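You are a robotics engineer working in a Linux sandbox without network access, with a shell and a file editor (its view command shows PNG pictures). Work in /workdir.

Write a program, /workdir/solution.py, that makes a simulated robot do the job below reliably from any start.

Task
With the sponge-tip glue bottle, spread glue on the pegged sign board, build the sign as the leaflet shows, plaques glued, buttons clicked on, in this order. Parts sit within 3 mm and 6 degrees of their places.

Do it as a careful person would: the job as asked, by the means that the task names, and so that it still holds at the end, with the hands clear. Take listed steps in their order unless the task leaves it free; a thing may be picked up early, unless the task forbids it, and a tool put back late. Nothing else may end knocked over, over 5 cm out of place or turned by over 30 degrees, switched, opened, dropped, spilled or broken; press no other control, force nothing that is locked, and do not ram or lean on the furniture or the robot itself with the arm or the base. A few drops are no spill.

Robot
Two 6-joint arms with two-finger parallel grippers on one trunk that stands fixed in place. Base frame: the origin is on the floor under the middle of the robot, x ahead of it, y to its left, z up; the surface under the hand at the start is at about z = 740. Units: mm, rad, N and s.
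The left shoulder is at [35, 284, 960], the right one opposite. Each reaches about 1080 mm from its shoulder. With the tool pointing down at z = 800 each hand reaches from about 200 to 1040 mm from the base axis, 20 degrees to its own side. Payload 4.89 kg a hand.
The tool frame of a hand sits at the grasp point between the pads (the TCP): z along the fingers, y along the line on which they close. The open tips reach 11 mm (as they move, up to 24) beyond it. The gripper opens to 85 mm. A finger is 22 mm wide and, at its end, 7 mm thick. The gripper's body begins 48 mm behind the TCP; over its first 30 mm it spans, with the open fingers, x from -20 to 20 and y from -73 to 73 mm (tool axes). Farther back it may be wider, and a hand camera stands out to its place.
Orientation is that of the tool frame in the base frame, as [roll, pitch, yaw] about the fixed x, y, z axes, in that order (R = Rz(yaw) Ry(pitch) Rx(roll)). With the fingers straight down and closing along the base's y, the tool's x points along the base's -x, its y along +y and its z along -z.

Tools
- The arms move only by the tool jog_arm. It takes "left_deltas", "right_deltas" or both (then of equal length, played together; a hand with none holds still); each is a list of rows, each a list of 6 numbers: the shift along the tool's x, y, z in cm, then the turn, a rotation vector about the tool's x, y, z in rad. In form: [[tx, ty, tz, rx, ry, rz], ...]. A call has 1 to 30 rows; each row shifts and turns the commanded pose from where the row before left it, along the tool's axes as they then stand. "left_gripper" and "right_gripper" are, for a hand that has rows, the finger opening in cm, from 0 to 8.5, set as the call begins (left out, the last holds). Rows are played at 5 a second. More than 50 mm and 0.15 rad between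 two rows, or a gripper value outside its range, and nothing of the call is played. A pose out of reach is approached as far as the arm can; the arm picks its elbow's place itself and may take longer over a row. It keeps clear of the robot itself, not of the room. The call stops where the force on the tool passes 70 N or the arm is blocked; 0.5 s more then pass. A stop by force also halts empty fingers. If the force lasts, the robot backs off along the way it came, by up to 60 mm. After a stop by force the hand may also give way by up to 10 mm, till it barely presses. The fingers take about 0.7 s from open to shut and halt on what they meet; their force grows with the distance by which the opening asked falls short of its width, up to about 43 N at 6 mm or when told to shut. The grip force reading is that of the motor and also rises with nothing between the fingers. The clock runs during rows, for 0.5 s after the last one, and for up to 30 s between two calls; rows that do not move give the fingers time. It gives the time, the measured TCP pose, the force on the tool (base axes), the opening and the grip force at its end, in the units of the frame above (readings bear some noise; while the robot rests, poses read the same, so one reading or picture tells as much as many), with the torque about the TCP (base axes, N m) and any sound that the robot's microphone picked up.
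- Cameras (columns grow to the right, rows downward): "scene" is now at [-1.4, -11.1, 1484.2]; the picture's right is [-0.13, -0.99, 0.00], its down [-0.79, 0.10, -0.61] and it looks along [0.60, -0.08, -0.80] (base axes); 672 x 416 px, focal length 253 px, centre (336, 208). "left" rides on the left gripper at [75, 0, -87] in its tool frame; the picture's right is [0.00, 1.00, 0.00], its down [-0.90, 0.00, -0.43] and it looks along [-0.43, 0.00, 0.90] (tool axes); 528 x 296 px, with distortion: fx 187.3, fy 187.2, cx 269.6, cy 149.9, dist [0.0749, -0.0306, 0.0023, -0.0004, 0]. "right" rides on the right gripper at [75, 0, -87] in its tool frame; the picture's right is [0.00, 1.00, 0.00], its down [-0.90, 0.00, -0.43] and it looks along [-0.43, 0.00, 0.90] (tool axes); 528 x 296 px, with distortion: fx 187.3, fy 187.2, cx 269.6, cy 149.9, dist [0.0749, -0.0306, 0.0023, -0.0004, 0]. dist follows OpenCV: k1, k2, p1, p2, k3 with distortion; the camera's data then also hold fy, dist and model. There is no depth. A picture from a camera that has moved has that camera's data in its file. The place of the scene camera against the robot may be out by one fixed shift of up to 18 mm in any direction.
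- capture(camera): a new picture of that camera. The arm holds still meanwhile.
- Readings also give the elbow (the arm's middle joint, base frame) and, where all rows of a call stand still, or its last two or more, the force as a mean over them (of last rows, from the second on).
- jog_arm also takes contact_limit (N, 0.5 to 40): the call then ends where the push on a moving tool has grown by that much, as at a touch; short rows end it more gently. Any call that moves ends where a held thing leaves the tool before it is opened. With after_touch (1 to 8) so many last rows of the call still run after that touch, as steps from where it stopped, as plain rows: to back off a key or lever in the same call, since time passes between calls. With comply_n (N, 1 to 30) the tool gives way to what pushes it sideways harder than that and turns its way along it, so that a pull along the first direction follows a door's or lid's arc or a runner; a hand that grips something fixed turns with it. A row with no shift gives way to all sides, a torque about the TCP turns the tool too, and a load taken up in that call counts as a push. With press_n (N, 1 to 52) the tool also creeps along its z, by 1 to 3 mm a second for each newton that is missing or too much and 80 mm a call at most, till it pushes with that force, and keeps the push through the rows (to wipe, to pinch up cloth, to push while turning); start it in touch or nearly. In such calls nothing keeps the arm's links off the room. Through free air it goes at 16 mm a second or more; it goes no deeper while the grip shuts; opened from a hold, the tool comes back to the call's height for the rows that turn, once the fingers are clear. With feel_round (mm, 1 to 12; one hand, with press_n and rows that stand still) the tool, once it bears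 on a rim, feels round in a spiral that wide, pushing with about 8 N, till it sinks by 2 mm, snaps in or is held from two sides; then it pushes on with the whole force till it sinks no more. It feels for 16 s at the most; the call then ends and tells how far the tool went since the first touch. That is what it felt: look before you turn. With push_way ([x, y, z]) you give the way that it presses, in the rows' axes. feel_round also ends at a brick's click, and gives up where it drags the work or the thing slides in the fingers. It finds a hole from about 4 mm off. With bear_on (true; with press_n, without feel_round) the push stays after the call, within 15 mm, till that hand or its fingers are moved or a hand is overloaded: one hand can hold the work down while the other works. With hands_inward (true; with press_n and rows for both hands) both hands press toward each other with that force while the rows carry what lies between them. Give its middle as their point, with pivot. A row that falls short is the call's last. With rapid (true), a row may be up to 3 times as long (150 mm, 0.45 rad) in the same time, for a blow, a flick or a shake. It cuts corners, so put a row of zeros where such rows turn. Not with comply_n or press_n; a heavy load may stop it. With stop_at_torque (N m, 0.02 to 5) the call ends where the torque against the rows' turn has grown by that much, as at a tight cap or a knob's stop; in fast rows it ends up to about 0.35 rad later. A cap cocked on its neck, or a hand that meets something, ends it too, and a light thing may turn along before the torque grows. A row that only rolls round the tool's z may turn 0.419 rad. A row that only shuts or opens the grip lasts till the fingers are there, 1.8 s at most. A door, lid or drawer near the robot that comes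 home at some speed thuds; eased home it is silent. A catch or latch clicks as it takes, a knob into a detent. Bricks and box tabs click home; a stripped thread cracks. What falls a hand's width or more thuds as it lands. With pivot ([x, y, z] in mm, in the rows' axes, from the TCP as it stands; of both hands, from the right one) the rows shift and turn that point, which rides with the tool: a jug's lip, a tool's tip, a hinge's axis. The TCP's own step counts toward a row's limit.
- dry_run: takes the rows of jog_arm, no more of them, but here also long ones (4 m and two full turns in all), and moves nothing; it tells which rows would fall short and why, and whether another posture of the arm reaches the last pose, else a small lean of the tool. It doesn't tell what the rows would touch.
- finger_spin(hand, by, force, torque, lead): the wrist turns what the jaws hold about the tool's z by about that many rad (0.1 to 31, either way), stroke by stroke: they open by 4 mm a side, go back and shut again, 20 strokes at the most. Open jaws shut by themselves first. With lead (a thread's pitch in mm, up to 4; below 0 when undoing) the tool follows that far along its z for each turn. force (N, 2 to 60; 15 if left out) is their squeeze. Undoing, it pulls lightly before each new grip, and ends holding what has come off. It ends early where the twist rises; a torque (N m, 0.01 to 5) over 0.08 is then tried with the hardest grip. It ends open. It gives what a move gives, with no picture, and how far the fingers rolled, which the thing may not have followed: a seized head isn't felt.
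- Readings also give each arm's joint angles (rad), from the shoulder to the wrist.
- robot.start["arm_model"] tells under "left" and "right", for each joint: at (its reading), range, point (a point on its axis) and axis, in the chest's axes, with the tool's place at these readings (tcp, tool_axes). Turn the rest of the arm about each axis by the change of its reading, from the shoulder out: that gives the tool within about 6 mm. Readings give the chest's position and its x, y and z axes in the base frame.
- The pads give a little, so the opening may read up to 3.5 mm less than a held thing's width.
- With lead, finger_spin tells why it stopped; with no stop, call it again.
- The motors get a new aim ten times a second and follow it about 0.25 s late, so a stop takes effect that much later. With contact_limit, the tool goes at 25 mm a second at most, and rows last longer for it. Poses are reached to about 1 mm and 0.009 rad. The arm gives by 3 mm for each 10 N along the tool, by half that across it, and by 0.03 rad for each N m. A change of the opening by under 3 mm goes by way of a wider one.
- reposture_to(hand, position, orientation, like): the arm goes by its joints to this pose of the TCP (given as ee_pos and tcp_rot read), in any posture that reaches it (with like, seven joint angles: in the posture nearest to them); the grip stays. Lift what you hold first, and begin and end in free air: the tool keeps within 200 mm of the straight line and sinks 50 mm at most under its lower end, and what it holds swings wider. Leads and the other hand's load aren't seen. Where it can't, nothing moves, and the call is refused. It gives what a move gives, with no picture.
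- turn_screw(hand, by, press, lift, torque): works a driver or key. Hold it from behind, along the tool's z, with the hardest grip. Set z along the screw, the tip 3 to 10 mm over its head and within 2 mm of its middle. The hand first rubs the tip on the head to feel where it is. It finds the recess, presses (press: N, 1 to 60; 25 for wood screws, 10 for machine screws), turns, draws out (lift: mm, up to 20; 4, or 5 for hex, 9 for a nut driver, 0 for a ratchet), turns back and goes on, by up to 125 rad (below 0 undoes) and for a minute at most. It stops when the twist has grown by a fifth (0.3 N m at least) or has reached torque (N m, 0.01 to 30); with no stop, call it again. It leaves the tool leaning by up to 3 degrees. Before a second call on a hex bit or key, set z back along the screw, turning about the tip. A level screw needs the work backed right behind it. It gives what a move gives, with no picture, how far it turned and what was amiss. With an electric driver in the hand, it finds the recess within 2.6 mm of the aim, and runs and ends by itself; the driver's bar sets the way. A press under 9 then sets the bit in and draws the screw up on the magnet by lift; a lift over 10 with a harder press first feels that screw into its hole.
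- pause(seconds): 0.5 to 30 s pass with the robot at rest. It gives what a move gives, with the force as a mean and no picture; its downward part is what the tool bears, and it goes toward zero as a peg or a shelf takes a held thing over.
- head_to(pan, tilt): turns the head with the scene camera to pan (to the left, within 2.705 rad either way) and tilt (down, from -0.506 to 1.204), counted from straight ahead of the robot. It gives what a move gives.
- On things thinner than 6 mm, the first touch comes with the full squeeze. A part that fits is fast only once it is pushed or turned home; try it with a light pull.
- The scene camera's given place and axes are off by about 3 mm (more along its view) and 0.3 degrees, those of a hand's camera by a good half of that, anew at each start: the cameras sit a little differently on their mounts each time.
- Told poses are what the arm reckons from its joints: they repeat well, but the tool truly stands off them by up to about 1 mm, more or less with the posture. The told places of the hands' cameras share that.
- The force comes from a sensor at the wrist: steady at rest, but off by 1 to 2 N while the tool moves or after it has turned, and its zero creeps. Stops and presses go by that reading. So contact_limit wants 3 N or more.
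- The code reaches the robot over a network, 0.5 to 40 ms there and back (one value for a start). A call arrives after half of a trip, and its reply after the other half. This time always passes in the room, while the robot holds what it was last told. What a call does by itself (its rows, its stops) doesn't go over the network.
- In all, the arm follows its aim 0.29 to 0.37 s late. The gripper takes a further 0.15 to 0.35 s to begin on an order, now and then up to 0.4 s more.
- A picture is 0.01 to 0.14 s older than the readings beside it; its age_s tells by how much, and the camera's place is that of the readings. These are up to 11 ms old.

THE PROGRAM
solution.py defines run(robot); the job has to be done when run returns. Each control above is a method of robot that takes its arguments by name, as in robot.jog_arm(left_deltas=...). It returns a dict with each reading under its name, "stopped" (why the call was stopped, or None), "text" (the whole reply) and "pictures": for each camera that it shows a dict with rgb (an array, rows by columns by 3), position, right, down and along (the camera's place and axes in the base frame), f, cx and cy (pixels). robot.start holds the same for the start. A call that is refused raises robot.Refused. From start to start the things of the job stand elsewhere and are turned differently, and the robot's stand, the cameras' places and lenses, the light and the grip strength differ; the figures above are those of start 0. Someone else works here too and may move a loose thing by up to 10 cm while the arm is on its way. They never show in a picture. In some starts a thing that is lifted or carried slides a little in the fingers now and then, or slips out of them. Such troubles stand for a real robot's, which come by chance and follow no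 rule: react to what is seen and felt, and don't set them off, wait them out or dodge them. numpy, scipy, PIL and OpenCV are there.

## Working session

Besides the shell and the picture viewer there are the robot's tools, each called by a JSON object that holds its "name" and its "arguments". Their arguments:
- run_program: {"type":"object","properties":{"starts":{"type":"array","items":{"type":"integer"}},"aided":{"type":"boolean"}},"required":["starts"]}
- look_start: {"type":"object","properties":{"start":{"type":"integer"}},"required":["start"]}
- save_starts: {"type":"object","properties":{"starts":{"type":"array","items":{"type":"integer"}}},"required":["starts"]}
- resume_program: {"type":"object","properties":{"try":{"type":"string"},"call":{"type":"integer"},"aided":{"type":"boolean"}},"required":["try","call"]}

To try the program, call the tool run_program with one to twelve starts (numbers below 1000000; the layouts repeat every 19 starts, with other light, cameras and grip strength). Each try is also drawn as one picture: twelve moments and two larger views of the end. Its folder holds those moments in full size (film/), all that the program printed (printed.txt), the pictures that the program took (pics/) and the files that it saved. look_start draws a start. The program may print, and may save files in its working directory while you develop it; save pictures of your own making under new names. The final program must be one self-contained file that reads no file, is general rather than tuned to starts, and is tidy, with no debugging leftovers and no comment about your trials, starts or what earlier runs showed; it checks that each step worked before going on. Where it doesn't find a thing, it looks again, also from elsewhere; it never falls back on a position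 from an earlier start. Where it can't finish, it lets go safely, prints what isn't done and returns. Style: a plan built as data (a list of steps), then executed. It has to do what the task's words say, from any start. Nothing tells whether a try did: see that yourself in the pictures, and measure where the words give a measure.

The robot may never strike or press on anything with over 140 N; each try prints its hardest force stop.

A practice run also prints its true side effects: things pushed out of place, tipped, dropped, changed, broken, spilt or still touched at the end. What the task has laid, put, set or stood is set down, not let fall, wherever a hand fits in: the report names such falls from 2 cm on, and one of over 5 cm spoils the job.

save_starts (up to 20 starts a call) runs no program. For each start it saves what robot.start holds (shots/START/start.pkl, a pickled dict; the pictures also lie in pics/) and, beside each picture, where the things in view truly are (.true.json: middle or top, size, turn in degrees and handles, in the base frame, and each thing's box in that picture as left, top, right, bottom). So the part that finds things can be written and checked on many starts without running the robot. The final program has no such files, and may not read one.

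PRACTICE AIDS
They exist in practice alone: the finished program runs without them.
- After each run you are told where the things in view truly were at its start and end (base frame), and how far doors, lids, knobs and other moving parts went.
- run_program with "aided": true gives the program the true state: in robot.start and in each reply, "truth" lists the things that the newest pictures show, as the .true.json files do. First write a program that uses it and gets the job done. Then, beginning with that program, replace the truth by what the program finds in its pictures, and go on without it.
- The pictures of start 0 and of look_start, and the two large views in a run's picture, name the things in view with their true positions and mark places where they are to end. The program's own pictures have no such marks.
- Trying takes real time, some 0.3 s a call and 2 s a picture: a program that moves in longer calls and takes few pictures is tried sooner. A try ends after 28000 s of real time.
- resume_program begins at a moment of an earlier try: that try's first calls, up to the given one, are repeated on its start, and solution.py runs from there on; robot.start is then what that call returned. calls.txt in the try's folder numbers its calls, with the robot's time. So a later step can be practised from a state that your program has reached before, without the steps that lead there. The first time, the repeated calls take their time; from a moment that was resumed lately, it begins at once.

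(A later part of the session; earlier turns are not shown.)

```bash
cd /workdir && cat src/90_job.py
```

```text
# ---------------------------------------------------------------------------------------------
# The job
# ---------------------------------------------------------------------------------------------

STROKE_ASIDE, STROKE_END = 21.0, 47.0   # the glue runs on both sides of a row of pegs
STROKE_LEANS = 0.04, 0.07, -0.05        # of the bottle, for a first pass and for further ones
STALE_AFTER = 215.0                     # seconds, after which no plaque is fetched for that glue
PITCHES = 0.25, -0.25, 0.5, -0.5, 0.78, -0.78   # leans of the hand, for parts that are hard to reach
HOVER = 14.0                            # from a part to the pegs' tips, for the last look


class Job(Handling):

    def __init__(self, robot):
        super().__init__(robot)
        self.glued_at = dict.fromkeys(ROWS, -np.inf)    # for each row that has no plaque yet
        self.bottle_home = None     # where the bottle stood, if it did
        self.tampings = 0   # how often the part in work has been pushed down its pegs

    def get_bearings(self):
        self.leaflet = None
        self.find_board_and_leaflet()
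        self.look_round(calibrating=True)

    def follow_board(self, view):
        """The board is loose, so each close view of it is used to keep track of it."""
        found = self.fit_sign([view], self.board)
        if found.score < 0.4:
            raise Setback("the board has moved")
        self.move_board(found.pose)

    def clear_board(self, wanted):
        """Takes off the board what has come to lie on it, but for the kind that is wanted next."""
        for thing in [thing for thing in self.loose if self.is_over_board(thing)]:
            if thing.kind is BOTTLE and wanted is not BOTTLE:
                self.put_bottle_back()
            elif thing.kind is not wanted and thing.kind.grips:
                self.put_aside(self.take([thing], self.part_holds(thing, shift(z=60))))

    # Glue

    def bottle_holds(self, arm, bottle):
        for pitch in (0, 0.45, -0.45, 0.8, -0.8, 1.25, -1.25, 1.57, -1.57, 2.0, -2.0):
            hold = shift(z=11) @ turn(y=pitch) @ FINGERS_DOWN @ shift(z=-14)
            yield hold, 33, self.gluing_hold(arm, hold)[0] - 3 * abs(pitch)

    def gluing_hold(self, arm, hold):
        """Turns a hold so that the bottle can only swing along a stroke, not toward the pegs."""
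        hold = turn(z=np.arctan2(hold[0, 1], hold[1, 1])) @ hold
        ends = [self.bottle_at(x, y) for x in (STROKE_END, -STROKE_END) for y in (115, -115)]
        points = self.around(self.board, *[thing for thing in self.loose if thing.kind is BOTTLE])
        return max(((min(self.merit(arm, end @ option, 33, points) for end in ends), option)
                    for option in (hold, turn(z=PI) @ hold)), key=lambda option: option[0])

    def bottle_at(self, x, y, lean=0.0):
        """The bottle's pose with its sponge at a place on the board."""
        return self.board @ shift(x, y) @ turn(y=lean) @ shift(z=BOTTLE.half[2])

    def glue_age(self, row):
        return max(arm.time for arm in self.arms) - self.glued_at[row]

    def spread_glue(self):
        """Spreads glue wherever a plaque is still to go and the glue isn't fresh."""
        self.clear_board(BOTTLE)
        arm = self.take(self.all_of(BOTTLE), self.bottle_holds)
        if tilt_of(arm.taken_from) < 0.2:
            self.bottle_home = arm.taken_from
        for row in [row for row in self.glued_at if self.glue_age(row) > 90]:
            for y in (row + STROKE_ASIDE, row - STROKE_ASIDE):
                if not any(self.stroke(arm, y, lean) > 0.8 for lean in STROKE_LEANS):
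                    raise Setback("the sponge leaves too little glue")
            self.glued_at[row] = arm.time

    def put_bottle_back(self):
        for _ in range(5):
            arm = next((arm for arm in self.arms if arm.held), None)
            if arm:
                self.stand_bottle(arm)
            bottle = self.all_of(BOTTLE)[0]
            if tilt_of(bottle.pose) > 0.35 or self.is_over_board(bottle):
                self.take([bottle], self.bottle_holds)
            elif arm is None or self.refit(bottle, self.inspect(arm, bottle, shift(z=-35) @ arm.pose)):
                return
            else:
                self.find_again(arm, bottle)
        raise Setback("the bottle doesn't stay standing")

    def stroke(self, arm, y, lean):
        """Draws the sponge along the board, away from the camera; returns the share that got glue."""
        hold = self.gluing_hold(arm, inv(arm.held.pose))[1]
        way = np.sign(hold[0, 0])
        start = self.bottle_at(way * STROKE_END, y, -way * lean)
        self.travel(arm, shift(z=32) @ start @ hold)
        self.follow_board(self.look_at_load(arm))
        seen = inv(arm.held.pose)
        hold = turn(z=np.arctan2(*seen[:2, 1]) - np.arctan2(*hold[:2, 1])) @ seen
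        arm.settle(shift(z=22) @ start @ hold, [place_of(arm.held.pose)], 0.7)
        if not arm.touch_down(34, 3, step=3.5):
            raise Setback("the sponge didn't meet the board")
        arm.held.pose = inv(arm.pose) @ at_height(arm.pose @ arm.held.pose, start[2, 3])
        end = shift(*(-2 * way * STROKE_END * self.board[:3, 0])) @ arm.pose
        arm.press(6, [arm.pose] + arm.line(arm.pose, end, 5))
        arm.rise(32)
        view = arm.look()
        view.cover(apply(arm.pose, arm.held.cloud()))
        return self.glue_share(view, y)

    def glue_share(self, view, y):
        """How much of a stroke's line looks yellower than the bare board beside it."""
        lines = [[(x, y + aside, 0.5) for x in range(-40, 41, 4)] for aside in (-9, 9, -1.5, 1.5)]
        pixels = view.project(apply(self.board, lines))
        colours = sample(view.image, pixels) + 0.04
        yellowness = np.log(colours[..., :2].mean(2) / colours[..., 2])
        in_view = sample(view.clear, pixels).min(0) > 0.99
        wet = yellowness[2:].max(0) > np.median(yellowness[:2]) + 0.03
        return (wet & in_view).sum() / max(in_view.sum(), 8)

    def stand_bottle(self, arm):
        """Puts the bottle back where it stood, or into its stand if it was found tipped over."""
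        stands = [thing.pose for thing in self.loose if thing.kind is CUP]
        home = arm.taken_from if self.bottle_home is None else self.bottle_home
        place = self.free_places(BOTTLE, [np.eye(4)], home, room_wanted=8)[0]
        if stands and (tilt_of(home) > 0.2 or gap(place, home) > 46 or gap(stands[0], home) < 15):
            place = shift(z=BOTTLE.half[2] - CUP.half[2]) @ stands[0]
        place = place_of(place)
        self.travel(arm, shift(z=42) @ self.tool_for(arm, shift(*place)))
        self.look_at_load(arm)
        tool = shift(*place) @ turn(z=yaw_of(arm.pose @ arm.held.pose)) @ inv(arm.held.pose)
        arm.settle(shift(z=37) @ tool, [place_of(arm.held.pose)], 0.7)
        if not arm.touch_down(47, 4, step=3) or arm.pose[2, 3] > tool[2, 3] + 10:
            raise Setback("the bottle didn't come to stand")
        self.let_go(arm, 25)

    # Parts

    def part_holds(self, part, place):
        """The ways to hold a part and its like, by how well they let it be put in a place."""
        kind, pose = part.kind, self.board @ place
        points = self.around(pose, part)
        options = {arm: [] for arm in self.arms}
        styles = [(depth, 0) for depth in kind.depths] + [(kind.depths[0], pitch) for pitch in PITCHES]
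        for arm, (rank, (x, y, angle, width)), (depth, pitch), flip in itertools.product(
                self.arms, enumerate(kind.grips), styles, (0, PI) if kind.folds == 2 else (0,)):
            hold = shift(x, y, kind.half[2] - depth) @ turn(z=angle + flip) @ pinch(width, pitch)
            merit = self.best_turn(arm, kind, pose, hold, width, points)[0] if abs(pitch) < 0.6 else -np.inf
            unseen_end = kind is LONG_RAIL and hold[1, 0] * y <= 0
            options[arm].append((hold, width, merit - 0.4 * rank - 0.8 * unseen_end - 6 * abs(pitch)
                                 - 0.8 * (depth != kind.depths[0])))

        def holds(arm, thing):
            if not is_right_side_up(thing.pose):
                return self.tipping_holds(thing)
            from_above = self.tipping_holds(thing) if tilt_of(thing.pose) > 0.3 else ()
            return options[arm] + [(hold, width, -np.inf) for hold, width, _ in from_above]
        return holds

    def fetch(self, kind, place):
        """Picks up a part right side up, turning one over first if need be; returns the arm."""
        for _ in range(6):
            parts = list(filter(self.is_over_board, self.all_of(kind))) or self.all_of(kind)
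            arm = self.take(parts, self.part_holds(parts[0], place))
            if is_right_side_up(arm.taken_from):
                return arm
            (self.roll_over if kind in RAILS else self.tip_over)(arm)
        raise Setback(f"the {kind.name} doesn't come to stand")

    @staticmethod
    def tipping_holds(part):
        """Holds from above, off the part's middle, best with the camera where its top leans."""
        lie = turn(z=-np.arctan2(part.pose[1, 2], part.pose[0, 2])) @ moved_to(part.pose, np.zeros(3))
        cloud, aside = apply(lie, part.kind.cloud), 26 if part.kind in RAILS else 5
        for angle, merit in ((PI, -tilt_of(lie)), (PI / 2, -5), (-PI / 2, -5), (0, -np.inf)):
            width = np.ptp(apply(turn(z=-angle), cloud)[:, 1])
            foot = inv(lie) @ turn(z=angle) @ shift(z=cloud[:, 2].min())
            if width < 70:
                yield from ((foot @ shift(-aside, 0, lift) @ pinch(width), width, merit - lift / 3)
                            for lift in (2.5, 5))
                yield from ((foot @ shift(z=2.5) @ pinch(width, pitch), width, -np.inf) for pitch in PITCHES)

    def roll_over(self, giver):
        """Passes a rail that lay on its side to the other hand, which sets it down upright."""
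        taker, rail = self.other(giver), giver.held
        options = []
        for x, yaws in itertools.product((450, 520, 590), itertools.product((0, PI), repeat=2)):
            give, take = (shift(x) @ turn(-arm.side * PI / 4) @ turn(z=yaw) @ FINGERS_DOWN
                          for arm, yaw in zip((giver, taker), yaws))
            middle = place_of(give @ rail.pose)
            take = moved_to(take, middle + (middle[0] - x, 0, 0)) @ shift(z=2 - tip_reach(16))
            lift = shift(z=max(self.raised(arm, tool, 40)[2, 3] - tool[2, 3]
                               for arm, tool in ((giver, give), (taker, take))))
            options.append((min(giver.ease(lift @ give), taker.ease(lift @ take)), lift @ give, lift @ take))
        _, give, take = max(options, key=lambda option: option[0])
        self.travel(giver, give)
        take = giver.pose @ inv(give) @ take
        taker.follow(self.route(taker, take @ shift(z=-45), 36), opening=36, rapid=True)
        taker.go(take, 5, contact_limit=6)
        taker.grip(0)
        if abs(taker.opening - 16) < 2:
            pose = inv(taker.pose) @ giver.pose @ rail.pose
            taker.held, giver.held = Thing(rail.kind, pose @ turn(PI * (pose[2, 2] > 0))), None
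            taker.taken_from = shift(self.middle[0], self.middle[1] + 250 * taker.side)
        empty = giver if taker.held else taker
        empty.grip(36)
        empty.go(empty.pose @ shift(z=-50))
        if not taker.held:
            raise Setback(f"the other hand missed the {rail.kind.name}")
        self.put_aside(taker)

    def tip_over(self, arm):
        """Sets the load down turned so far toward upright that it tips on to its next side."""
        lean = turn(y=min(tilt_of(arm.taken_from), 1.08)) @ FINGERS_DOWN
        lean = shift(*-place_of(lean @ arm.held.pose)[:2], -apply(lean, arm.held.cloud())[:, 2].min()) @ lean
        options = []
        kind = arm.held.kind
        for place in self.free_places(kind, [np.eye(4)], shift(*self.middle + (0, 270 * arm.side)))[:60:3]:
            spot = place_of(place) - kind.half * UP
            points = self.around(shift(*spot))
            tools = [shift(*spot) @ turn(z=yaw) @ lean for yaw in np.arange(12) * PI / 6]
            heights = self.safe_heights(arm, tools, arm.opening, -20)
            options += [(self.merit(arm, tool, arm.opening, points), tool)
                        for tool, height in zip(tools, heights) if height < tool[2, 3]]
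        merit, tool = max(options, key=lambda option: option[0], default=(-np.inf, None))
        if merit == -np.inf:
            raise Setback(f"there is no room to turn the {arm.held.kind.name} over")
        part = self.set_down(arm, tool)
        self.find_again(arm, part)

    def seat_for(self, kind, place, pose):
        """A place on the board, turned as a part at that pose is."""
        return min((place @ spin for spin in kind.turns()),
                   key=lambda seat: norm(offset(self.board @ seat, pose)[3:]))

    def threaded(self, kind, place):
        """The loose part, if any, that already is on the pegs of a place."""
        for part in self.all_of(kind):
            error = offset(self.board @ self.seat_for(kind, place, part.pose), part.pose)
            if norm(error[:2]) < 2.5 and norm(error[3:]) < (0.15 if kind.folds else 0.4):
                return part
        return None

    def glue_on(self, kind, place, force):
        """Mounts a plaque, with new glue if the old has begun to dry."""
        row = place[1, 3]
        if self.glue_age(row) > STALE_AFTER and not self.threaded(kind, place):
            self.spread_glue()
            self.put_bottle_back()
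        self.mount(kind, place, force)
        del self.glued_at[row]

    def mount(self, kind, place, force):
        """Puts a part on its pegs, unless it is on them, presses it home and checks how it sits."""
        self.clear_board(kind)
        part, home = self.threaded(kind, place), False
        if part is None or self.tampings >= 2:
            self.tampings = 0
            arm = self.fetch(kind, place)
            home = self.press_home(arm, kind, self.thread(arm, place), force)
            if kind is PLAQUE and not any(self.sticks(arm, force) for _ in range(2)):
                self.glued_at[place[1, 3]] = -np.inf
                arm.rise(25)
                raise Setback("the glue doesn't hold the plaque")
            part = self.let_go(arm, 6)
        if not home:
            arm = self.tamp(part, place, 1.5 * force)
        self.check_seat(arm, part, place)

    def sticks(self, arm, force):
        """Tells by a light pull whether the board comes with the plaque; then presses it again."""
        start = arm.pose[2, 3]
        for _ in range(9):
            pull = -arm.go(shift(z=2) @ arm.pose)[f"{arm.hand}_ft_force"][2]
            if pull > 3.5 or arm.pose[2, 3] > start + 4:
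                break
        stuck = pull > 2.8
        if not stuck:
            view = arm.look()
            lifted, at_rest = (confirm(view, BOARD, shift(z=by) @ self.board).score
                               for by in (arm.pose[2, 3] - start, 0))
            stuck = lifted > at_rest
        arm.press(force, [arm.pose] * 12)
        return stuck

    def thread(self, arm, place):
        """Lowers the load over its pegs. Returns the tool's height for when it is home."""
        kind = arm.held.kind
        seat = inv(self.board) @ self.tool_for(arm, self.board @ place) @ arm.held.pose
        tips = apply(inv(seat), [(x, y, height) for x, y, _, height in PEGS])
        tips = tips[(np.abs(tips[:, :2]) < kind.half[:2]).all(1)]
        depth = tips[:, 2].max() + kind.half[2]

        def tool_at(height):
            return shift(z=height) @ self.board @ seat @ inv(arm.held.pose)

        def is_on():
            return arm.pose[2, 3] < tool_at(depth - 3)[2, 3] and gap(arm.pose, tool_at(0)) < 3

        def feel(radius, sink=0.0):
            """A wiggle about the nearest hole, which sweeps the farthest one across its peg."""
            nearest = apply(arm.pose, min(mouths, key=norm))
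            return wiggle(arm.pose, nearest, radius, 0.02 * (len(mouths) > 1), sink)

        for _ in range(3):
            self.travel(arm, tool_at(depth + HOVER))
            self.follow_board(self.look_at_load(arm))
            mouths = apply(arm.held.pose, tips - depth * UP)
            arm.settle(tool_at(depth + 2.5), np.clip(mouths, -80, 80))
            arm.clicked = False
            arm.touch_down(7.5, 5, step=1.3)
            for radius in (0.9, 1.6):
                if not is_on():
                    arm.press(4, feel(radius))
            if is_on():
                if kind is LONG_RAIL:   # it gives in the fingers, so a perched end isn't felt
                    arm.follow(feel(0.5, sink=3))
                arm.touch_down(max(arm.pose[2, 3] - tool_at(-1)[2, 3], 1), 6)
                if arm.pose[2, 3] > tool_at(3.5)[2, 3]:
                    arm.press(7, feel(1.0))
                return tool_at(0)[2, 3]
        raise Setback(f"the {kind.name} doesn't go on its pegs")

    @staticmethod
    def press_home(arm, kind, height, force):
        """Tells whether the part went all the way down, or clicked if it is a button."""
        arm.press(force, [arm.pose] * (18 if kind is PLAQUE else 6))
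        return arm.clicked if kind is BUTTON else abs(arm.pose[2, 3] - height) < 2

    def tamp(self, part, place, force):
        """Pushes a part down its pegs with the fingertips, and returns the arm that did."""
        def on_top(arm, thing):
            for x, y, angle, width in part.kind.grips:
                for flip in (0, PI):
                    yield (shift(x, y, part.kind.half[2] + tip_reach(width - 16)) @ turn(z=angle + flip)
                           @ FINGERS_DOWN, width - 16, -np.hypot(x, y) / 20)
        part.pose = self.board @ self.seat_for(part.kind, place, part.pose)
        grasp = self.best_grasp([part], self.arms, on_top)
        if grasp is None:
            raise Setback(f"no hand can press the {part.kind.name}")
        arm, tool = grasp.arm, part.pose @ grasp.hold
        self.travel(arm, shift(z=38) @ tool, grasp.width)
        arm.settle(shift(z=30) @ tool, [(0, 0, 20)], 0.7)
        self.tampings += 1
        if not arm.touch_down(36, 5, step=3):
            raise Setback(f"the {part.kind.name} isn't on its pegs")
        for radius in (0, 1.5, 2.5):
            if radius:
                arm.press(7, wiggle(arm.pose, place_of(arm.pose), radius))
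            if self.press_home(arm, part.kind, tool[2, 3], force) or abs(arm.pose[2, 3] - tool[2, 3]) < 1.5:
                arm.rise(35)
                return arm
        raise Setback(f"the {part.kind.name} doesn't go home")

    def check_seat(self, arm, part, place):
        view, seat = arm.look(), self.seat_for(part.kind, place, part.pose)
        self.follow_board(view)
        if not shows(view, part.kind, self.board @ seat):
            raise Setback(f"the {part.kind.name} doesn't sit right")
        self.loose.remove(part)
        self.mounted.append(Thing(part.kind, seat))
        self.sign += part.kind.shape.placed(seat)
        self.tampings = 0

    # Setbacks

    def free_hands(self):
        """Sets down what is held, and lifts the hands clear."""
        self.failed_grasps += [self.last_grasp] if self.last_grasp else []
        for arm in self.arms:
            if arm.held:
                arm.read(arm.robot.pause(seconds=1.0))
            if arm.held and arm.opening < 5:
                self.let_go(arm, 5)
            if arm.held:
                (self.stand_bottle if arm.held.kind is BOTTLE else self.put_aside)(arm)
            if arm.pose[2, 3] < TABLE_Z + 130:
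                arm.rise(TABLE_Z + 140 - arm.pose[2, 3])

    def lower_loads(self):
        """Sets down, right where it is, a load that found no better place."""
        for arm in self.arms:
            if arm.held:
                arm.touch_down(arm.pose[2, 3] - TABLE_Z, 4)
                self.let_go(arm, 10)

    def withdraw(self):
        for arm in self.arms:
            self.park(arm)


@dataclass
class Step:
    text: str
    action: object
    arguments: tuple = ()


def make_plan():
    """The job in the leaflet's order."""
    def parts(kinds, places, force, action=Job.mount):
        return [Step(f"put on {kind.name} {i + 1} of {len(places)}", action,
                     (kind, shift(*place), force))
                for i, (kind, place) in enumerate(zip(itertools.cycle(kinds), places))]
    return [
        Step("find the board and the parts", Job.get_bearings),
        Step("spread the glue", Job.spread_glue),
        Step("put the bottle back", Job.put_bottle_back),
        *parts([PLAQUE], [(0, y, 4) for y in ROWS], 15, Job.glue_on),
        *parts([SNOWFLAKE], [(0, y, 5) for y in (47, -47)], 8),
        *parts([RED_H, GREEN_H], [(-27, y, 14) for y in ROWS], 9),
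        *parts([RED_O, GREEN_O], [(27, y, 14) for y in ROWS], 9),
        *parts([SHORT_RAIL], [(0, y, 10) for y in (147, -147)], 12),
        *parts([LONG_RAIL], [(x, 0, 10) for x in (-72, 72)], 12),
        *parts([BUTTON], [(x, y, 27) for x in (-72, 72) for y in (143, -143)], 20),
        Step("take the hands away", Job.withdraw),
    ]


def execute(job, step, attempts=6):
    """Does a step, with a new look round after each setback. Returns the last one, if it fails."""
    trouble = None
    for attempt in range(attempts):
        try:
            if attempt and step.action is not Job.get_bearings:
                job.free_hands()
                job.look_round()
            return step.action(job, *step.arguments)
        except (Setback, job.robot.Refused) as setback:
            trouble = setback
    return trouble


def run(robot):
    job, plan = Job(robot), make_plan()
    for done, step in enumerate(plan):
        trouble = execute(job, step)
        if trouble:
            for action in (Job.free_hands, Job.lower_loads, Job.withdraw):
                execute(job, Step("leave things safe", action), attempts=1)
            print(f"Stopped: {trouble}. Not done: {'; '.join(step.text for step in plan[done:])}.")
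            return
    print("The sign is built.")
```

```bash
cd /workdir && cat src/70_table.py
```

```text
# ---------------------------------------------------------------------------------------------
# What is on the table, and moving about above it
# ---------------------------------------------------------------------------------------------

GROUNDS = TABLE_Z + 4, TABLE_Z + 20, TABLE_Z + 34      # table or mat, board, top of the sign
# Where the cameras go for a survey, from the board's middle and toward the arm's own side.
OVER_BOARD = {1: [(130, 0), (-20, 40)], -1: [(50, 40), (-110, 0)]}
BESIDE_BOARD = [(-120, 180), (-120, 320), (-40, 320), (40, 430), (70, 280), (150, 260), (200, 350)]


def camera_over(x, y, z, yaw=0.0):
    """The tool pose that has the hand camera at a place, looking nearly straight down."""
    return shift(x, y, z) @ turn(z=yaw) @ turn(y=0.35) @ FINGERS_DOWN @ shift(*-CAMERA_IN_TOOL)


class Workplace:
    """Knows where things are, and moves one arm at a time clear of them."""

    def __init__(self, robot):
        self.robot = robot
        self.left, self.right = self.arms = Arm(robot, "left"), Arm(robot, "right")
        self.board = None               # the board's pose
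        self.sign = BOARD.shape         # the board with what is on it
        self.mounted = []               # Things, posed on the board
        self.loose, self.leaflet = [], None
        self.middle = None              # of the area that the kit lies in
        self.mats = np.zeros((0, 3))
        self.surveys = 0

    def other(self, arm):
        return self.left if arm is self.right else self.right

    def on_board(self):
        return [Thing(part.kind, self.board @ part.pose) for part in self.mounted]

    def things(self, without=None):
        return [thing for thing in [Thing(BOARD, self.board)] + self.on_board() + self.loose
                if thing is not without]

    def obstacles(self, without=None):
        if self.leaflet is None:
            return np.zeros((0, 3))
        return np.vstack([thing.cloud() for thing in [self.leaflet] + self.things(without)])

    def is_over_board(self, thing):
        return (np.abs(apply(inv(self.board), thing.cloud()))[:, :2] < BOARD.half[:2] - 2).all(1).any()

    def tall_things(self, without=None):
        return [(thing.kind.shape, thing.pose) for thing in self.loose
                if thing.kind in (BOTTLE, CUP) and thing is not without]

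    # Moving

    def safe_heights(self, arm, poses, opening, margin, floor=15):
        """For each pose, the least height of the tool at which it clears everything."""
        heights = cv2.dilate(relief(self.obstacles(), TABLE_Z + floor),
                             cv2.getStructuringElement(cv2.MORPH_ELLIPSE, (9, 9)))
        body = np.vstack([gripper_cloud(opening), gripper_cloud(arm.opening)]
                         + ([arm.held.cloud()] if arm.held else []))
        clouds = [np.vstack([apply(pose, body), *(arm.links(pose)[0][:, None] + CORNERS * (32, 32, 50))])
                  for pose in poses]
        return np.array([pose[2, 3] + (heights[cells(cloud)] - cloud[:, 2]).max() + margin
                         for pose, cloud in zip(poses, clouds)])

    def raised(self, arm, pose, opening=WIDE_OPEN):
        return at_height(pose, max(pose[2, 3], *self.safe_heights(arm, [pose], opening, 13)))

    def route(self, arm, goal, opening):
        """A way up, across and down to the goal. A load goes low, round tall things if it can."""
        step, turn_step = (45, 0.25) if arm.held else (66, 0.33)
        margin = 12 + (min(arm.held.kind.half.max() / 5, 12) if arm.held else 0)
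        line = [arm.pose] + arm.line(arm.pose, goal, step / 3, turn_step / 3)
        aside = np.cross(unit(place_of(goal) - place_of(arm.pose)), UP)
        shares = np.linspace(0, 1, len(line))
        slope = 0.7 * np.maximum(np.abs(shares - shares[:, None]) * len(line) * step / 3 - step, 0)
        floor = 15 if arm.held or gap(arm.pose, goal) < 30 else 100
        routes = []
        for detour in (0, 60, -60, 130, -130, 200, -200):
            poses = [shift(*(detour * np.sin(PI * share) * aside)) @ pose
                     for share, pose in zip(shares, line)]
            if detour and (abs(detour) > gap(arm.pose, goal) or not self.covers(poses[len(line) // 2])):
                continue
            heights = (self.safe_heights(arm, poses, opening, margin, floor) - slope).max(1)
            poses = [at_height(pose, max(pose[2, 3], z)) for pose, z in zip(poses, heights)]
            if min(arm.ease(pose, opening) for pose in poses) >= min(arm.ease(arm.pose, opening), 0) - 5:
                routes.append(((heights.max() if arm.held else 0) + 0.1 * abs(detour), poses))
        if not routes:
            raise Setback("no way there for the arm")
        poses = min(routes, key=lambda route: route[0])[1]
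        across = poses[:1]
        for pose in poses[1:]:
            change = offset(across[-1], pose)
            if max(norm(change[:3]) / step, norm(change[3:]) / turn_step) > 0.75 or pose is poses[-1]:
                across.append(pose)
        up = arm.line(arm.pose, poses[0]) + poses[:1] if poses[0][2, 3] > arm.pose[2, 3] + 2 else []
        down = poses[-1:] + arm.line(poses[-1], goal) if poses[-1][2, 3] > goal[2, 3] + 2 else []
        return up + across[1:] + down + [goal]

    def covers(self, pose):
        """Whether a pose is over the area that the kit lies in."""
        return self.middle is None or (np.abs(pose[:2, 3] - self.middle) < (175, 520)).all()

    def travel(self, arm, goal, opening=None):
        """Takes a tool to a pose, once the other arm is out of the way."""
        if goal is not arm.parking:
            self.park(self.other(arm))
        poses = self.route(arm, goal, arm.opening if opening is None else opening)
        arm.follow(poses, opening=opening, rapid=True)

    def park(self, arm):
        if norm(place_of(arm.pose) - place_of(arm.parking)) > 25:
            self.travel(arm, arm.parking)

    def look_from(self, arm, poses):
        """Takes a view at each pose, or at the nearest one that the arm reaches with ease."""
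        views = []
        for pose in (self.raised(arm, pose) for pose in poses):
            inward = unit(((520, 180 * arm.side, 0) - place_of(pose)) * (1, 1, 0))
            nearby = (self.raised(arm, shift(*(by * inward)) @ pose) for by in range(0, 151, 25))
            pose = next((pose for pose in nearby if arm.ease(pose) > 10), None)
            if pose is not None:
                self.travel(arm, pose, WIDE_OPEN)
                views.append(arm.look())
        return views

    # Looking

    def seek(self, kind, places, low, high):
        """Looks from above all that may stand on the table, until the thing is found."""
        views = []
        for x, y, yaw in places:
            arm = self.left if y > 70 else self.right
            views += self.look_from(arm, [camera_over(x, y, TABLE_Z + 400, -arm.side * yaw)])
            found = discover(Chart(views, low, high), kind, 1, [], [TABLE_Z]) if len(views) > 1 else []
            if found and found[0].score > 0.47:
                return found[0]
        raise Setback(f"the {kind.name} isn't in sight")

    def find_board_and_leaflet(self):
        """The sign's top is the end of the board that points away from the robot."""
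        places = [(450, -80, 0), (650, 0, 0), (800, 100, 1.5), (500, 150, 1.5), (500, -200, 1.5)]
        pose = self.seek(BOARD, places, (200, -350), (950, 350)).pose
        x, y = self.middle = pose[:2, 3]
        self.left.wall = y + HALF_TABLE
        self.board = (shift(x, y, TABLE_Z + BOARD_HEIGHT)
                      @ turn(z=wrap(yaw_of(pose) + PI / 2, PI) - PI / 2))
        places = [(x + 220, y - 170, 1.4), (x + 220, 60, 1.4), (x + 150, y, 0), (x + 200, 150, 1.4)]
        self.leaflet = self.seek(LEAFLET, places, (x + 150, y - 400), (x + 420, y + 400))

    def calibrate(self, arm):
        """Calibrates an arm and its camera on the board, so that both arms agree. Returns the views."""
        views = self.look_from(arm, [
            self.board @ shift(y=y, z=125) @ turn(z=yaw) @ turn(y=pitch) @ FINGERS_DOWN
            for y, yaw, pitch in ((90, 0, 0.4), (-110, 0, -0.2), (-20, PI / 2, 0.2),
                                  (-110, PI, 0.4), (90, PI, -0.2))])
        rough = identify(views, BOARD, self.board, lean=0.002)
        arm.mount, pose = calibrate(views, BOARD.shape, rough.pose)
        if len(views) < 4 or identify(views, BOARD, pose, lean=0.002).score < 0.5:
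            raise Setback("the board isn't where it was seen")
        error = np.clip(offset(pose, self.board)[:3], -6, 6)
        arm.correct(error)
        self.move_board(shift(*error) @ pose)
        for view in views:
            view.told = shift(*error) @ view.told
        return views

    def side_views(self, arm, offsets):
        """Views of one side of the kit's area; each survey takes them from other places."""
        dx, dy, yaw = ((0, 0, 0), (45, 70, 0.5), (-35, -60, -0.5))[self.surveys % 3]
        return self.look_from(arm, [
            camera_over(*(self.middle + (x + dx, arm.side * (y + dy))), TABLE_Z + 260, -arm.side * yaw)
            for x, y in offsets])

    def look_round(self, calibrating=False):
        """Surveys the table, and again from elsewhere while something is unaccounted for."""
        for attempt in range(2):
            self.survey(calibrating and not attempt)
            if len(self.loose + self.mounted) == sum(kind.count for kind in LOOSE_KINDS):
                break

    def survey(self, calibrating):
        views = []
        for arm in sorted(self.arms, key=lambda arm: arm.pose[2, 3]):
            views += self.calibrate(arm) if calibrating else self.side_views(arm, OVER_BOARD[arm.side])
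            views += self.side_views(arm, BESIDE_BOARD)
        self.surveys += 1
        self.take_stock(Chart(views, self.middle - (260, 600), self.middle + (340, 600)), calibrating)

    def take_stock(self, chart, board_known):
        """Finds all the things anew."""
        if not board_known:
            self.find_sign(chart)
        self.find_mats(chart)
        earlier, self.loose = self.loose, []
        for kind in LOOSE_KINDS:
            wanted = kind.count - sum(part.kind is kind for part in self.mounted)
            guesses = [thing.pose for thing in earlier if thing.kind is kind]
            if wanted:
                self.loose += discover(chart, kind, wanted, self.things(), GROUNDS, guesses)

    def find_mats(self, chart):
        self.mats = np.zeros((0, 3))
        for kind, side in zip(MATS, (1, -1)):
            seeds = chart.seeds(kind, TABLE_Z + MAT_THICKNESS, 12)
            for pose in [pose for pose in seeds if side * (pose[1, 3] - self.middle[1]) > 0][:1]:
                pose = fit(chart.views, kind.shape, pose, (8, 8, 0.01, 1e-4, 1e-4, 0.05), (6, 4, 2), "mat").pose
                self.mats = np.vstack([self.mats, apply(pose, kind.cloud)])

    def fit_sign(self, views, pose, reaches=(4, 3, 2, 1.5, 1.2)):
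        found = fit(views, self.sign, pose, (3, 3, 0.3, 0.001, 0.001, 0.02), reaches[:-2],
                    behind=self.tall_things())
        return fit(views, self.sign, pose, (3, 3, 0.3, 0.001, 0.001, 0.02), reaches[-2:],
                   behind=self.tall_things(), start=found.pose)

    def find_sign(self, chart):
        """Finds the board again, by its pegs or by the parts on it."""
        def best_of(poses):
            return max((self.fit_sign(showing(chart.views, BOARD, pose), pose) for pose in poses),
                       key=lambda found: found.belief)
        guesses = [self.board, *chart.seeds(BOARD, TABLE_Z, 3)]
        for kind in {part.kind for part in self.mounted} - {SNOWFLAKE, BUTTON}:
            guesses += [seed @ inv(part.pose) for seed in chart.seeds(kind, TABLE_Z + 16, kind.count)
                        for part in self.mounted if part.kind is kind for seed in (seed, seed @ turn(z=PI))]
        guesses += [pose @ turn(z=PI) for pose in guesses[1:4]]
        found = best_of(at_height(pose, self.board[2, 3]) for pose in guesses
                        if abs(wrap(yaw_of(pose) - yaw_of(self.board))) < PI / 2)
        if found.score < 0.35:
            raise Setback("the board isn't in sight")
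        self.move_board(found.pose)

    def move_board(self, pose):
        self.board = shift(*pose[:2, 3], self.board[2, 3]) @ turn(z=yaw_of(pose))
```

```bash
cd /workdir && cat dev/hooks.py dev/hooks2.py dev/ed.py dev/sum.sh dev/st.sh
```

```text
# ---- development hooks ----
import pickle, time, traceback
LOG = []
_look = Arm.look
def _look2(self):
    reply = self.robot.capture(camera=self.hand)
    reply["pictures"][self.hand] = dict(reply["pictures"][self.hand], position=self.bias + reply["pictures"][self.hand]["position"])
    v = View(reply["pictures"][self.hand], self.mount, self.pose, self.opening)
    v.index = sum(e[0] == 'view' for e in LOG)
    c = dict(reply["pictures"][self.hand]); c['rgb'] = cv2.imencode('.png', np.asarray(c['rgb']))[1]
    LOG.append(('view', dict(c, hand=self.hand, mount=self.mount, tool=self.pose, w=self.opening, t=reply.get('t'), truth=reply.get('truth'))))
    return v
Arm.look = _look2
TRACE = []
def note(*a):
    with np.printoptions(precision=2, suppress=True, linewidth=200):
        TRACE.append(' '.join(f'{x:.2f}' if isinstance(x, (float, np.floating)) else str(x) for x in a))
_read = Arm.read
def _read2(self, reply):
    self.reply = reply
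    return _read(self, reply)
Arm.read = _read2
_play = Arm.play
def _play2(self, rows, opening=None, **options):
    want = self.pose
    for r in rows: want = want @ motion(np.array(r) * [10, 10, 10, 1, 1, 1])
    try:
        return _play(self, rows, opening, **options)
    finally:
        r = self.reply; options.pop('push_way', 0)
        extra = {k: v for k, v in r.items() if not k.startswith(('left_', 'right_', 'chest', 'head', 'stopped in', 'hardest', 'stops so')) and 'joints allow' not in k and k not in ('stopped', 'text', 't', 'pictures', 'truth')}
        note('   .', r['t'], self.hand[0], len(rows), options, opening, 'at', place_of(self.pose), 'err', offset(want, self.pose) * [1, 1, 1, 1e3, 1e3, 1e3], 'F', r[self.hand + '_ft_force'], 'w', self.opening, (r['stopped'] or '')[:150].replace('the force on the tool changed by as much as was asked', 'TOUCH').split('; the commanded')[0], extra or '')
Arm.play = _play2
def dump():
    pickle.dump(LOG, open('log.pkl', 'wb')); open('trace.txt', 'w').write('\n'.join(TRACE) + '\n')
K6 = np.array([1, 1, 1, 1e3, 1e3, 1e3])
MAXSET = 4
def wrapm(cls, name, after=None, before=None):
    f = getattr(cls, name)
    def g(self, *a, **k):
        b = before(self, *a) if before else None
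        r = f(self, *a, **k)
        if after: after(self, r, b, *a)
        return r
    setattr(cls, name, g)
FITS = []
_fit = fit
def fit(*a, **k):
    r = _fit(*a, **k); FITS.append(r); return r
_identify = identify
def identify(*a, **k):
    n = len(FITS); r = _identify(*a, **k); del FITS[n:]; FITS.append(Fit(r.pose, r.score, r.seen, r.colour)); return r
def state(j): return dict(board=j.board, mounted=[(t.kind.name, t.pose) for t in j.mounted], loose=[(t.kind.name, t.pose) for t in j.loose], leaflet=j.leaflet and j.leaflet.pose, middle=j.middle)
def _sv(j, r, b, *a):
    LOG.append(('survey', dict(state(j), mats=j.mats, views=(b, nviews()))))
    note('SURVEY', b, nviews(), 'board', place_of(j.board), 'leaf', place_of(j.leaflet.pose), j.leaflet.score, '; '.join(f'{t.kind.name} {t.score:.2f}' + (f' {np.rint(place_of(t.pose))} t{np.degrees(tilt_of(t.pose)):.0f}' if t.kind in (BUTTON, BOTTLE, SNOWFLAKE) or t.score < .5 else '') for t in j.loose), 'N', len(j.loose) + len(j.mounted))
def nviews(): return sum(e[0] == 'view' for e in LOG)
wrapm(Workplace, 'survey', _sv, lambda *a: nviews())
def _rf(j, r, b, thing, views):
    LOG.append(('refit', dict(kind=thing.kind.name, before=b[0], after=thing.pose, ok=r, views=[v.index for v in views])))
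    f = FITS[b[1]:]
    note(' refit', thing.kind.name, [v.index for v in views], r, np.array([x.score for x in f]), 'col', f[0].colour, 'moved', offset(b[0], thing.pose) * K6, 'z', thing.pose[2, 3], 'tilt', np.degrees(tilt_of(f[0].pose)), np.degrees(tilt_of(thing.pose)))
wrapm(Handling, 'refit', _rf, lambda j, t, v: (t.pose, len(FITS)))
wrapm(Handling, 'best_grasp', lambda j, g, b, *a: g and note(' choose', g.arm.hand, place_of(g.thing.pose), 'merit', g.merit, 'hold', place_of(g.hold), 'w', g.width, 'tilt', 180 - np.degrees(tilt_of(g.thing.pose @ g.hold)), 'room', clearance(g.thing.pose @ g.hold, g.width, j.around(g.thing.pose, g.thing))))
def _ll(j, v, b, arm):
    LOG.append(('load', dict(state(j), kind=arm.held.kind.name, before=b[0], after=arm.held.pose, view=v.index)))
    note(' load', arm.held.kind.name, v.index, np.array([x.score for x in FITS[b[1]:]]), 'change', offset(b[0], arm.held.pose) * K6, 'loose', offset(b[0], inv(arm.pose) @ FITS[-1].pose) * K6)
wrapm(Handling, 'look_at_load', _ll, lambda j, arm: (arm.held.pose, len(FITS)))
wrapm(Job, 'follow_board', lambda j, r, b, v: note(' board', v.index, FITS[-1].score, FITS[-1].seen, (offset(b, j.board) * K6)[[0, 1, 5]]), lambda j, v: j.board)
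def _cs(j, r, b, arm, part, place):
    LOG.append(('seat', dict(state(j), view=nviews() - 1)))
    note(' seat', part.kind.name, np.array([f.score for f in FITS[-2:]]), 'by touch', offset(j.board @ place, part.pose)[:3])
wrapm(Job, 'check_seat', _cs, lambda *a: len(FITS))
class TooMany(Exception): pass
NSET = [0]
def _si(self, text):
    Exception.__init__(self, text); NSET[0] += 1
    note('SETBACK', text, 'view', nviews() - 1, np.array([f.score for f in FITS[-3:]]), [f.name for f in traceback.extract_stack()[-6:-1] if f.name != 'g'])
    if NSET[0] > MAXSET: raise TooMany(text)
Setback.__init__ = _si
_execute = execute
def execute(job, step, *a):
    global JOB
    JOB = job; note('STEP', step.text); LOG.append(('step', dict(state(job), text=step.text, glued_at=dict(job.glued_at), bottle_home=job.bottle_home, mats=job.mats, mounts={a.hand: a.mount for a in job.arms}))); r = _execute(job, step, *a); dump(); return r
_run = run
def run(robot):
    try: _run(robot)
    except TooMany as e: print('too many setbacks', e)
    except Exception: note(traceback.format_exc()); print('crash')
    LOG.append(('end', state(JOB))); print('setbacks', NSET[0]); dump()
wrapm(Job, 'glue_share', lambda j, r, b, v, y: note(' glue', v.index, y, r))

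_settle = Arm.settle
def _settle2(self, goal, points, *a):
    n = len(TRACE); _settle(self, goal, points, *a); k = len(TRACE) - n; last = TRACE[-1]; del TRACE[n:]; TRACE.append(last + f' settle x{k}')
Arm.settle = _settle2
SEEN = []
def _truth(self, v, b):
    for t in LOG[-1][1]['truth'] or ():
        c = np.array(t['centre'])
        if not any(n == t['name'] and norm(c - p) < 4 for n, p in SEEN):
            SEEN.append((t['name'], c))
            if JOB.surveys and any(w in t['name'] for w in ('glue','pegged','gingham','drilled','rail','gold','cup','stand')) and not any(norm(c[:2] - x.pose[:2, 3]) < 4 for x in JOB.loose + JOB.on_board() + [Thing(BOARD, JOB.board)] + [Thing(a.held.kind, a.pose @ a.held.pose) for a in JOB.arms if a.held]):
                note('TRUTH surprise', v.index, t['name'], c, t['yaw'], t['tilt'])
wrapm(Arm, 'look', _truth)

for _n in ('slide_out','put_aside','find_again'): wrapm(Handling,_n,None,lambda j,*a,_n=_n: note(' DO',_n))
for _n in ('tip_over','tamp'): wrapm(Job,_n,None,lambda j,*a,_n=_n: note(' DO',_n))
wrapm(Job,'sticks',lambda j,r,b,*a: note(' sticks',r))
wrapm(Job,'roll_over',None,lambda j,*a: note(' DO roll_over'))
wrapm(Job,'__init__',lambda j,r,b,robot: LOG.append(('model',dict(arm_model=robot.start['arm_model']))))
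wrapm(Arm,'correct',lambda a,r,b,by: note(' bias',a.hand,by))
def sub(f,a,b,n=1):
    import glob
    f=glob.glob(f'/workdir/src/{f}*')[0]; s=open(f).read(); assert s.count(a)>=1,('missing',a); assert n!=1 or s.count(a)==1,('many',a); open(f,'w').write(s.replace(a,b))
def cut(f,a,b,new):
    """replace from start of a up to (not including) b"""
    import glob
    f=glob.glob(f'/workdir/src/{f}*')[0]; s=open(f).read(); i=s.index(a); j=s.index(b,i+len(a)) if b else len(s); open(f,'w').write(s[:i]+new+s[j:])
#!/bin/bash
for d in /workdir/runs/$1*; do echo == ${d##*_} $(grep '^ glue' $d/trace.txt | awk '$4<0.95{printf "%d:%s ", $3,$4}'); awk '/^STEP/{s=substr($0,6); sub("put on ","",s); sub(/ of [0-9]/,"",s); n=0} /^TRUTH/{if($3==lv)next; lv=$3} /^NOW (found|LOST)/{k=$2$3$4$5$6$7; if(k in seen)next; seen[k]=1} /SETBACK dropped/{next} /^ DO/{printf "%s ", $2; next} /SETBACK|TRUTH|^NOW|Error/{n++; if(n<'${3:-12}'||/FAILED/)print (s==ls?"  ":"[" s "] ") $0; ls=s}' $d/trace.txt | sed -e 's/; the commanded pose is now the measured one//' -e "s/'//g" -e 's/drilled //; s/ letter//; s/ frame//; s/sponge-tip glue //; s/gingham //; s/gold //; s/pegged sign //; s/ surprise//; s/NOW //; s/execute, //g; s/  */ /g' | cut -c1-${2:-150}; echo; done
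#!/bin/bash
# st.sh RUN 'step text' [from-pattern] [width]
awk -v s="$2" -v f="${3:-STEP}" '/^STEP/{p=index($0,s)>0; q=0} p&&$0~f{q=1} q' /workdir/runs/$1/trace.txt | grep -v "rapid.*85.00" | sed -e 's/err \[[^]]*\]//' -e "s/'//g" -e 's/ None at//' -e 's/stopped in row//' -e 's/  */ /g' -e 's/(\(left\|right\) hand)//' | cut -c1-${4:-170}
```

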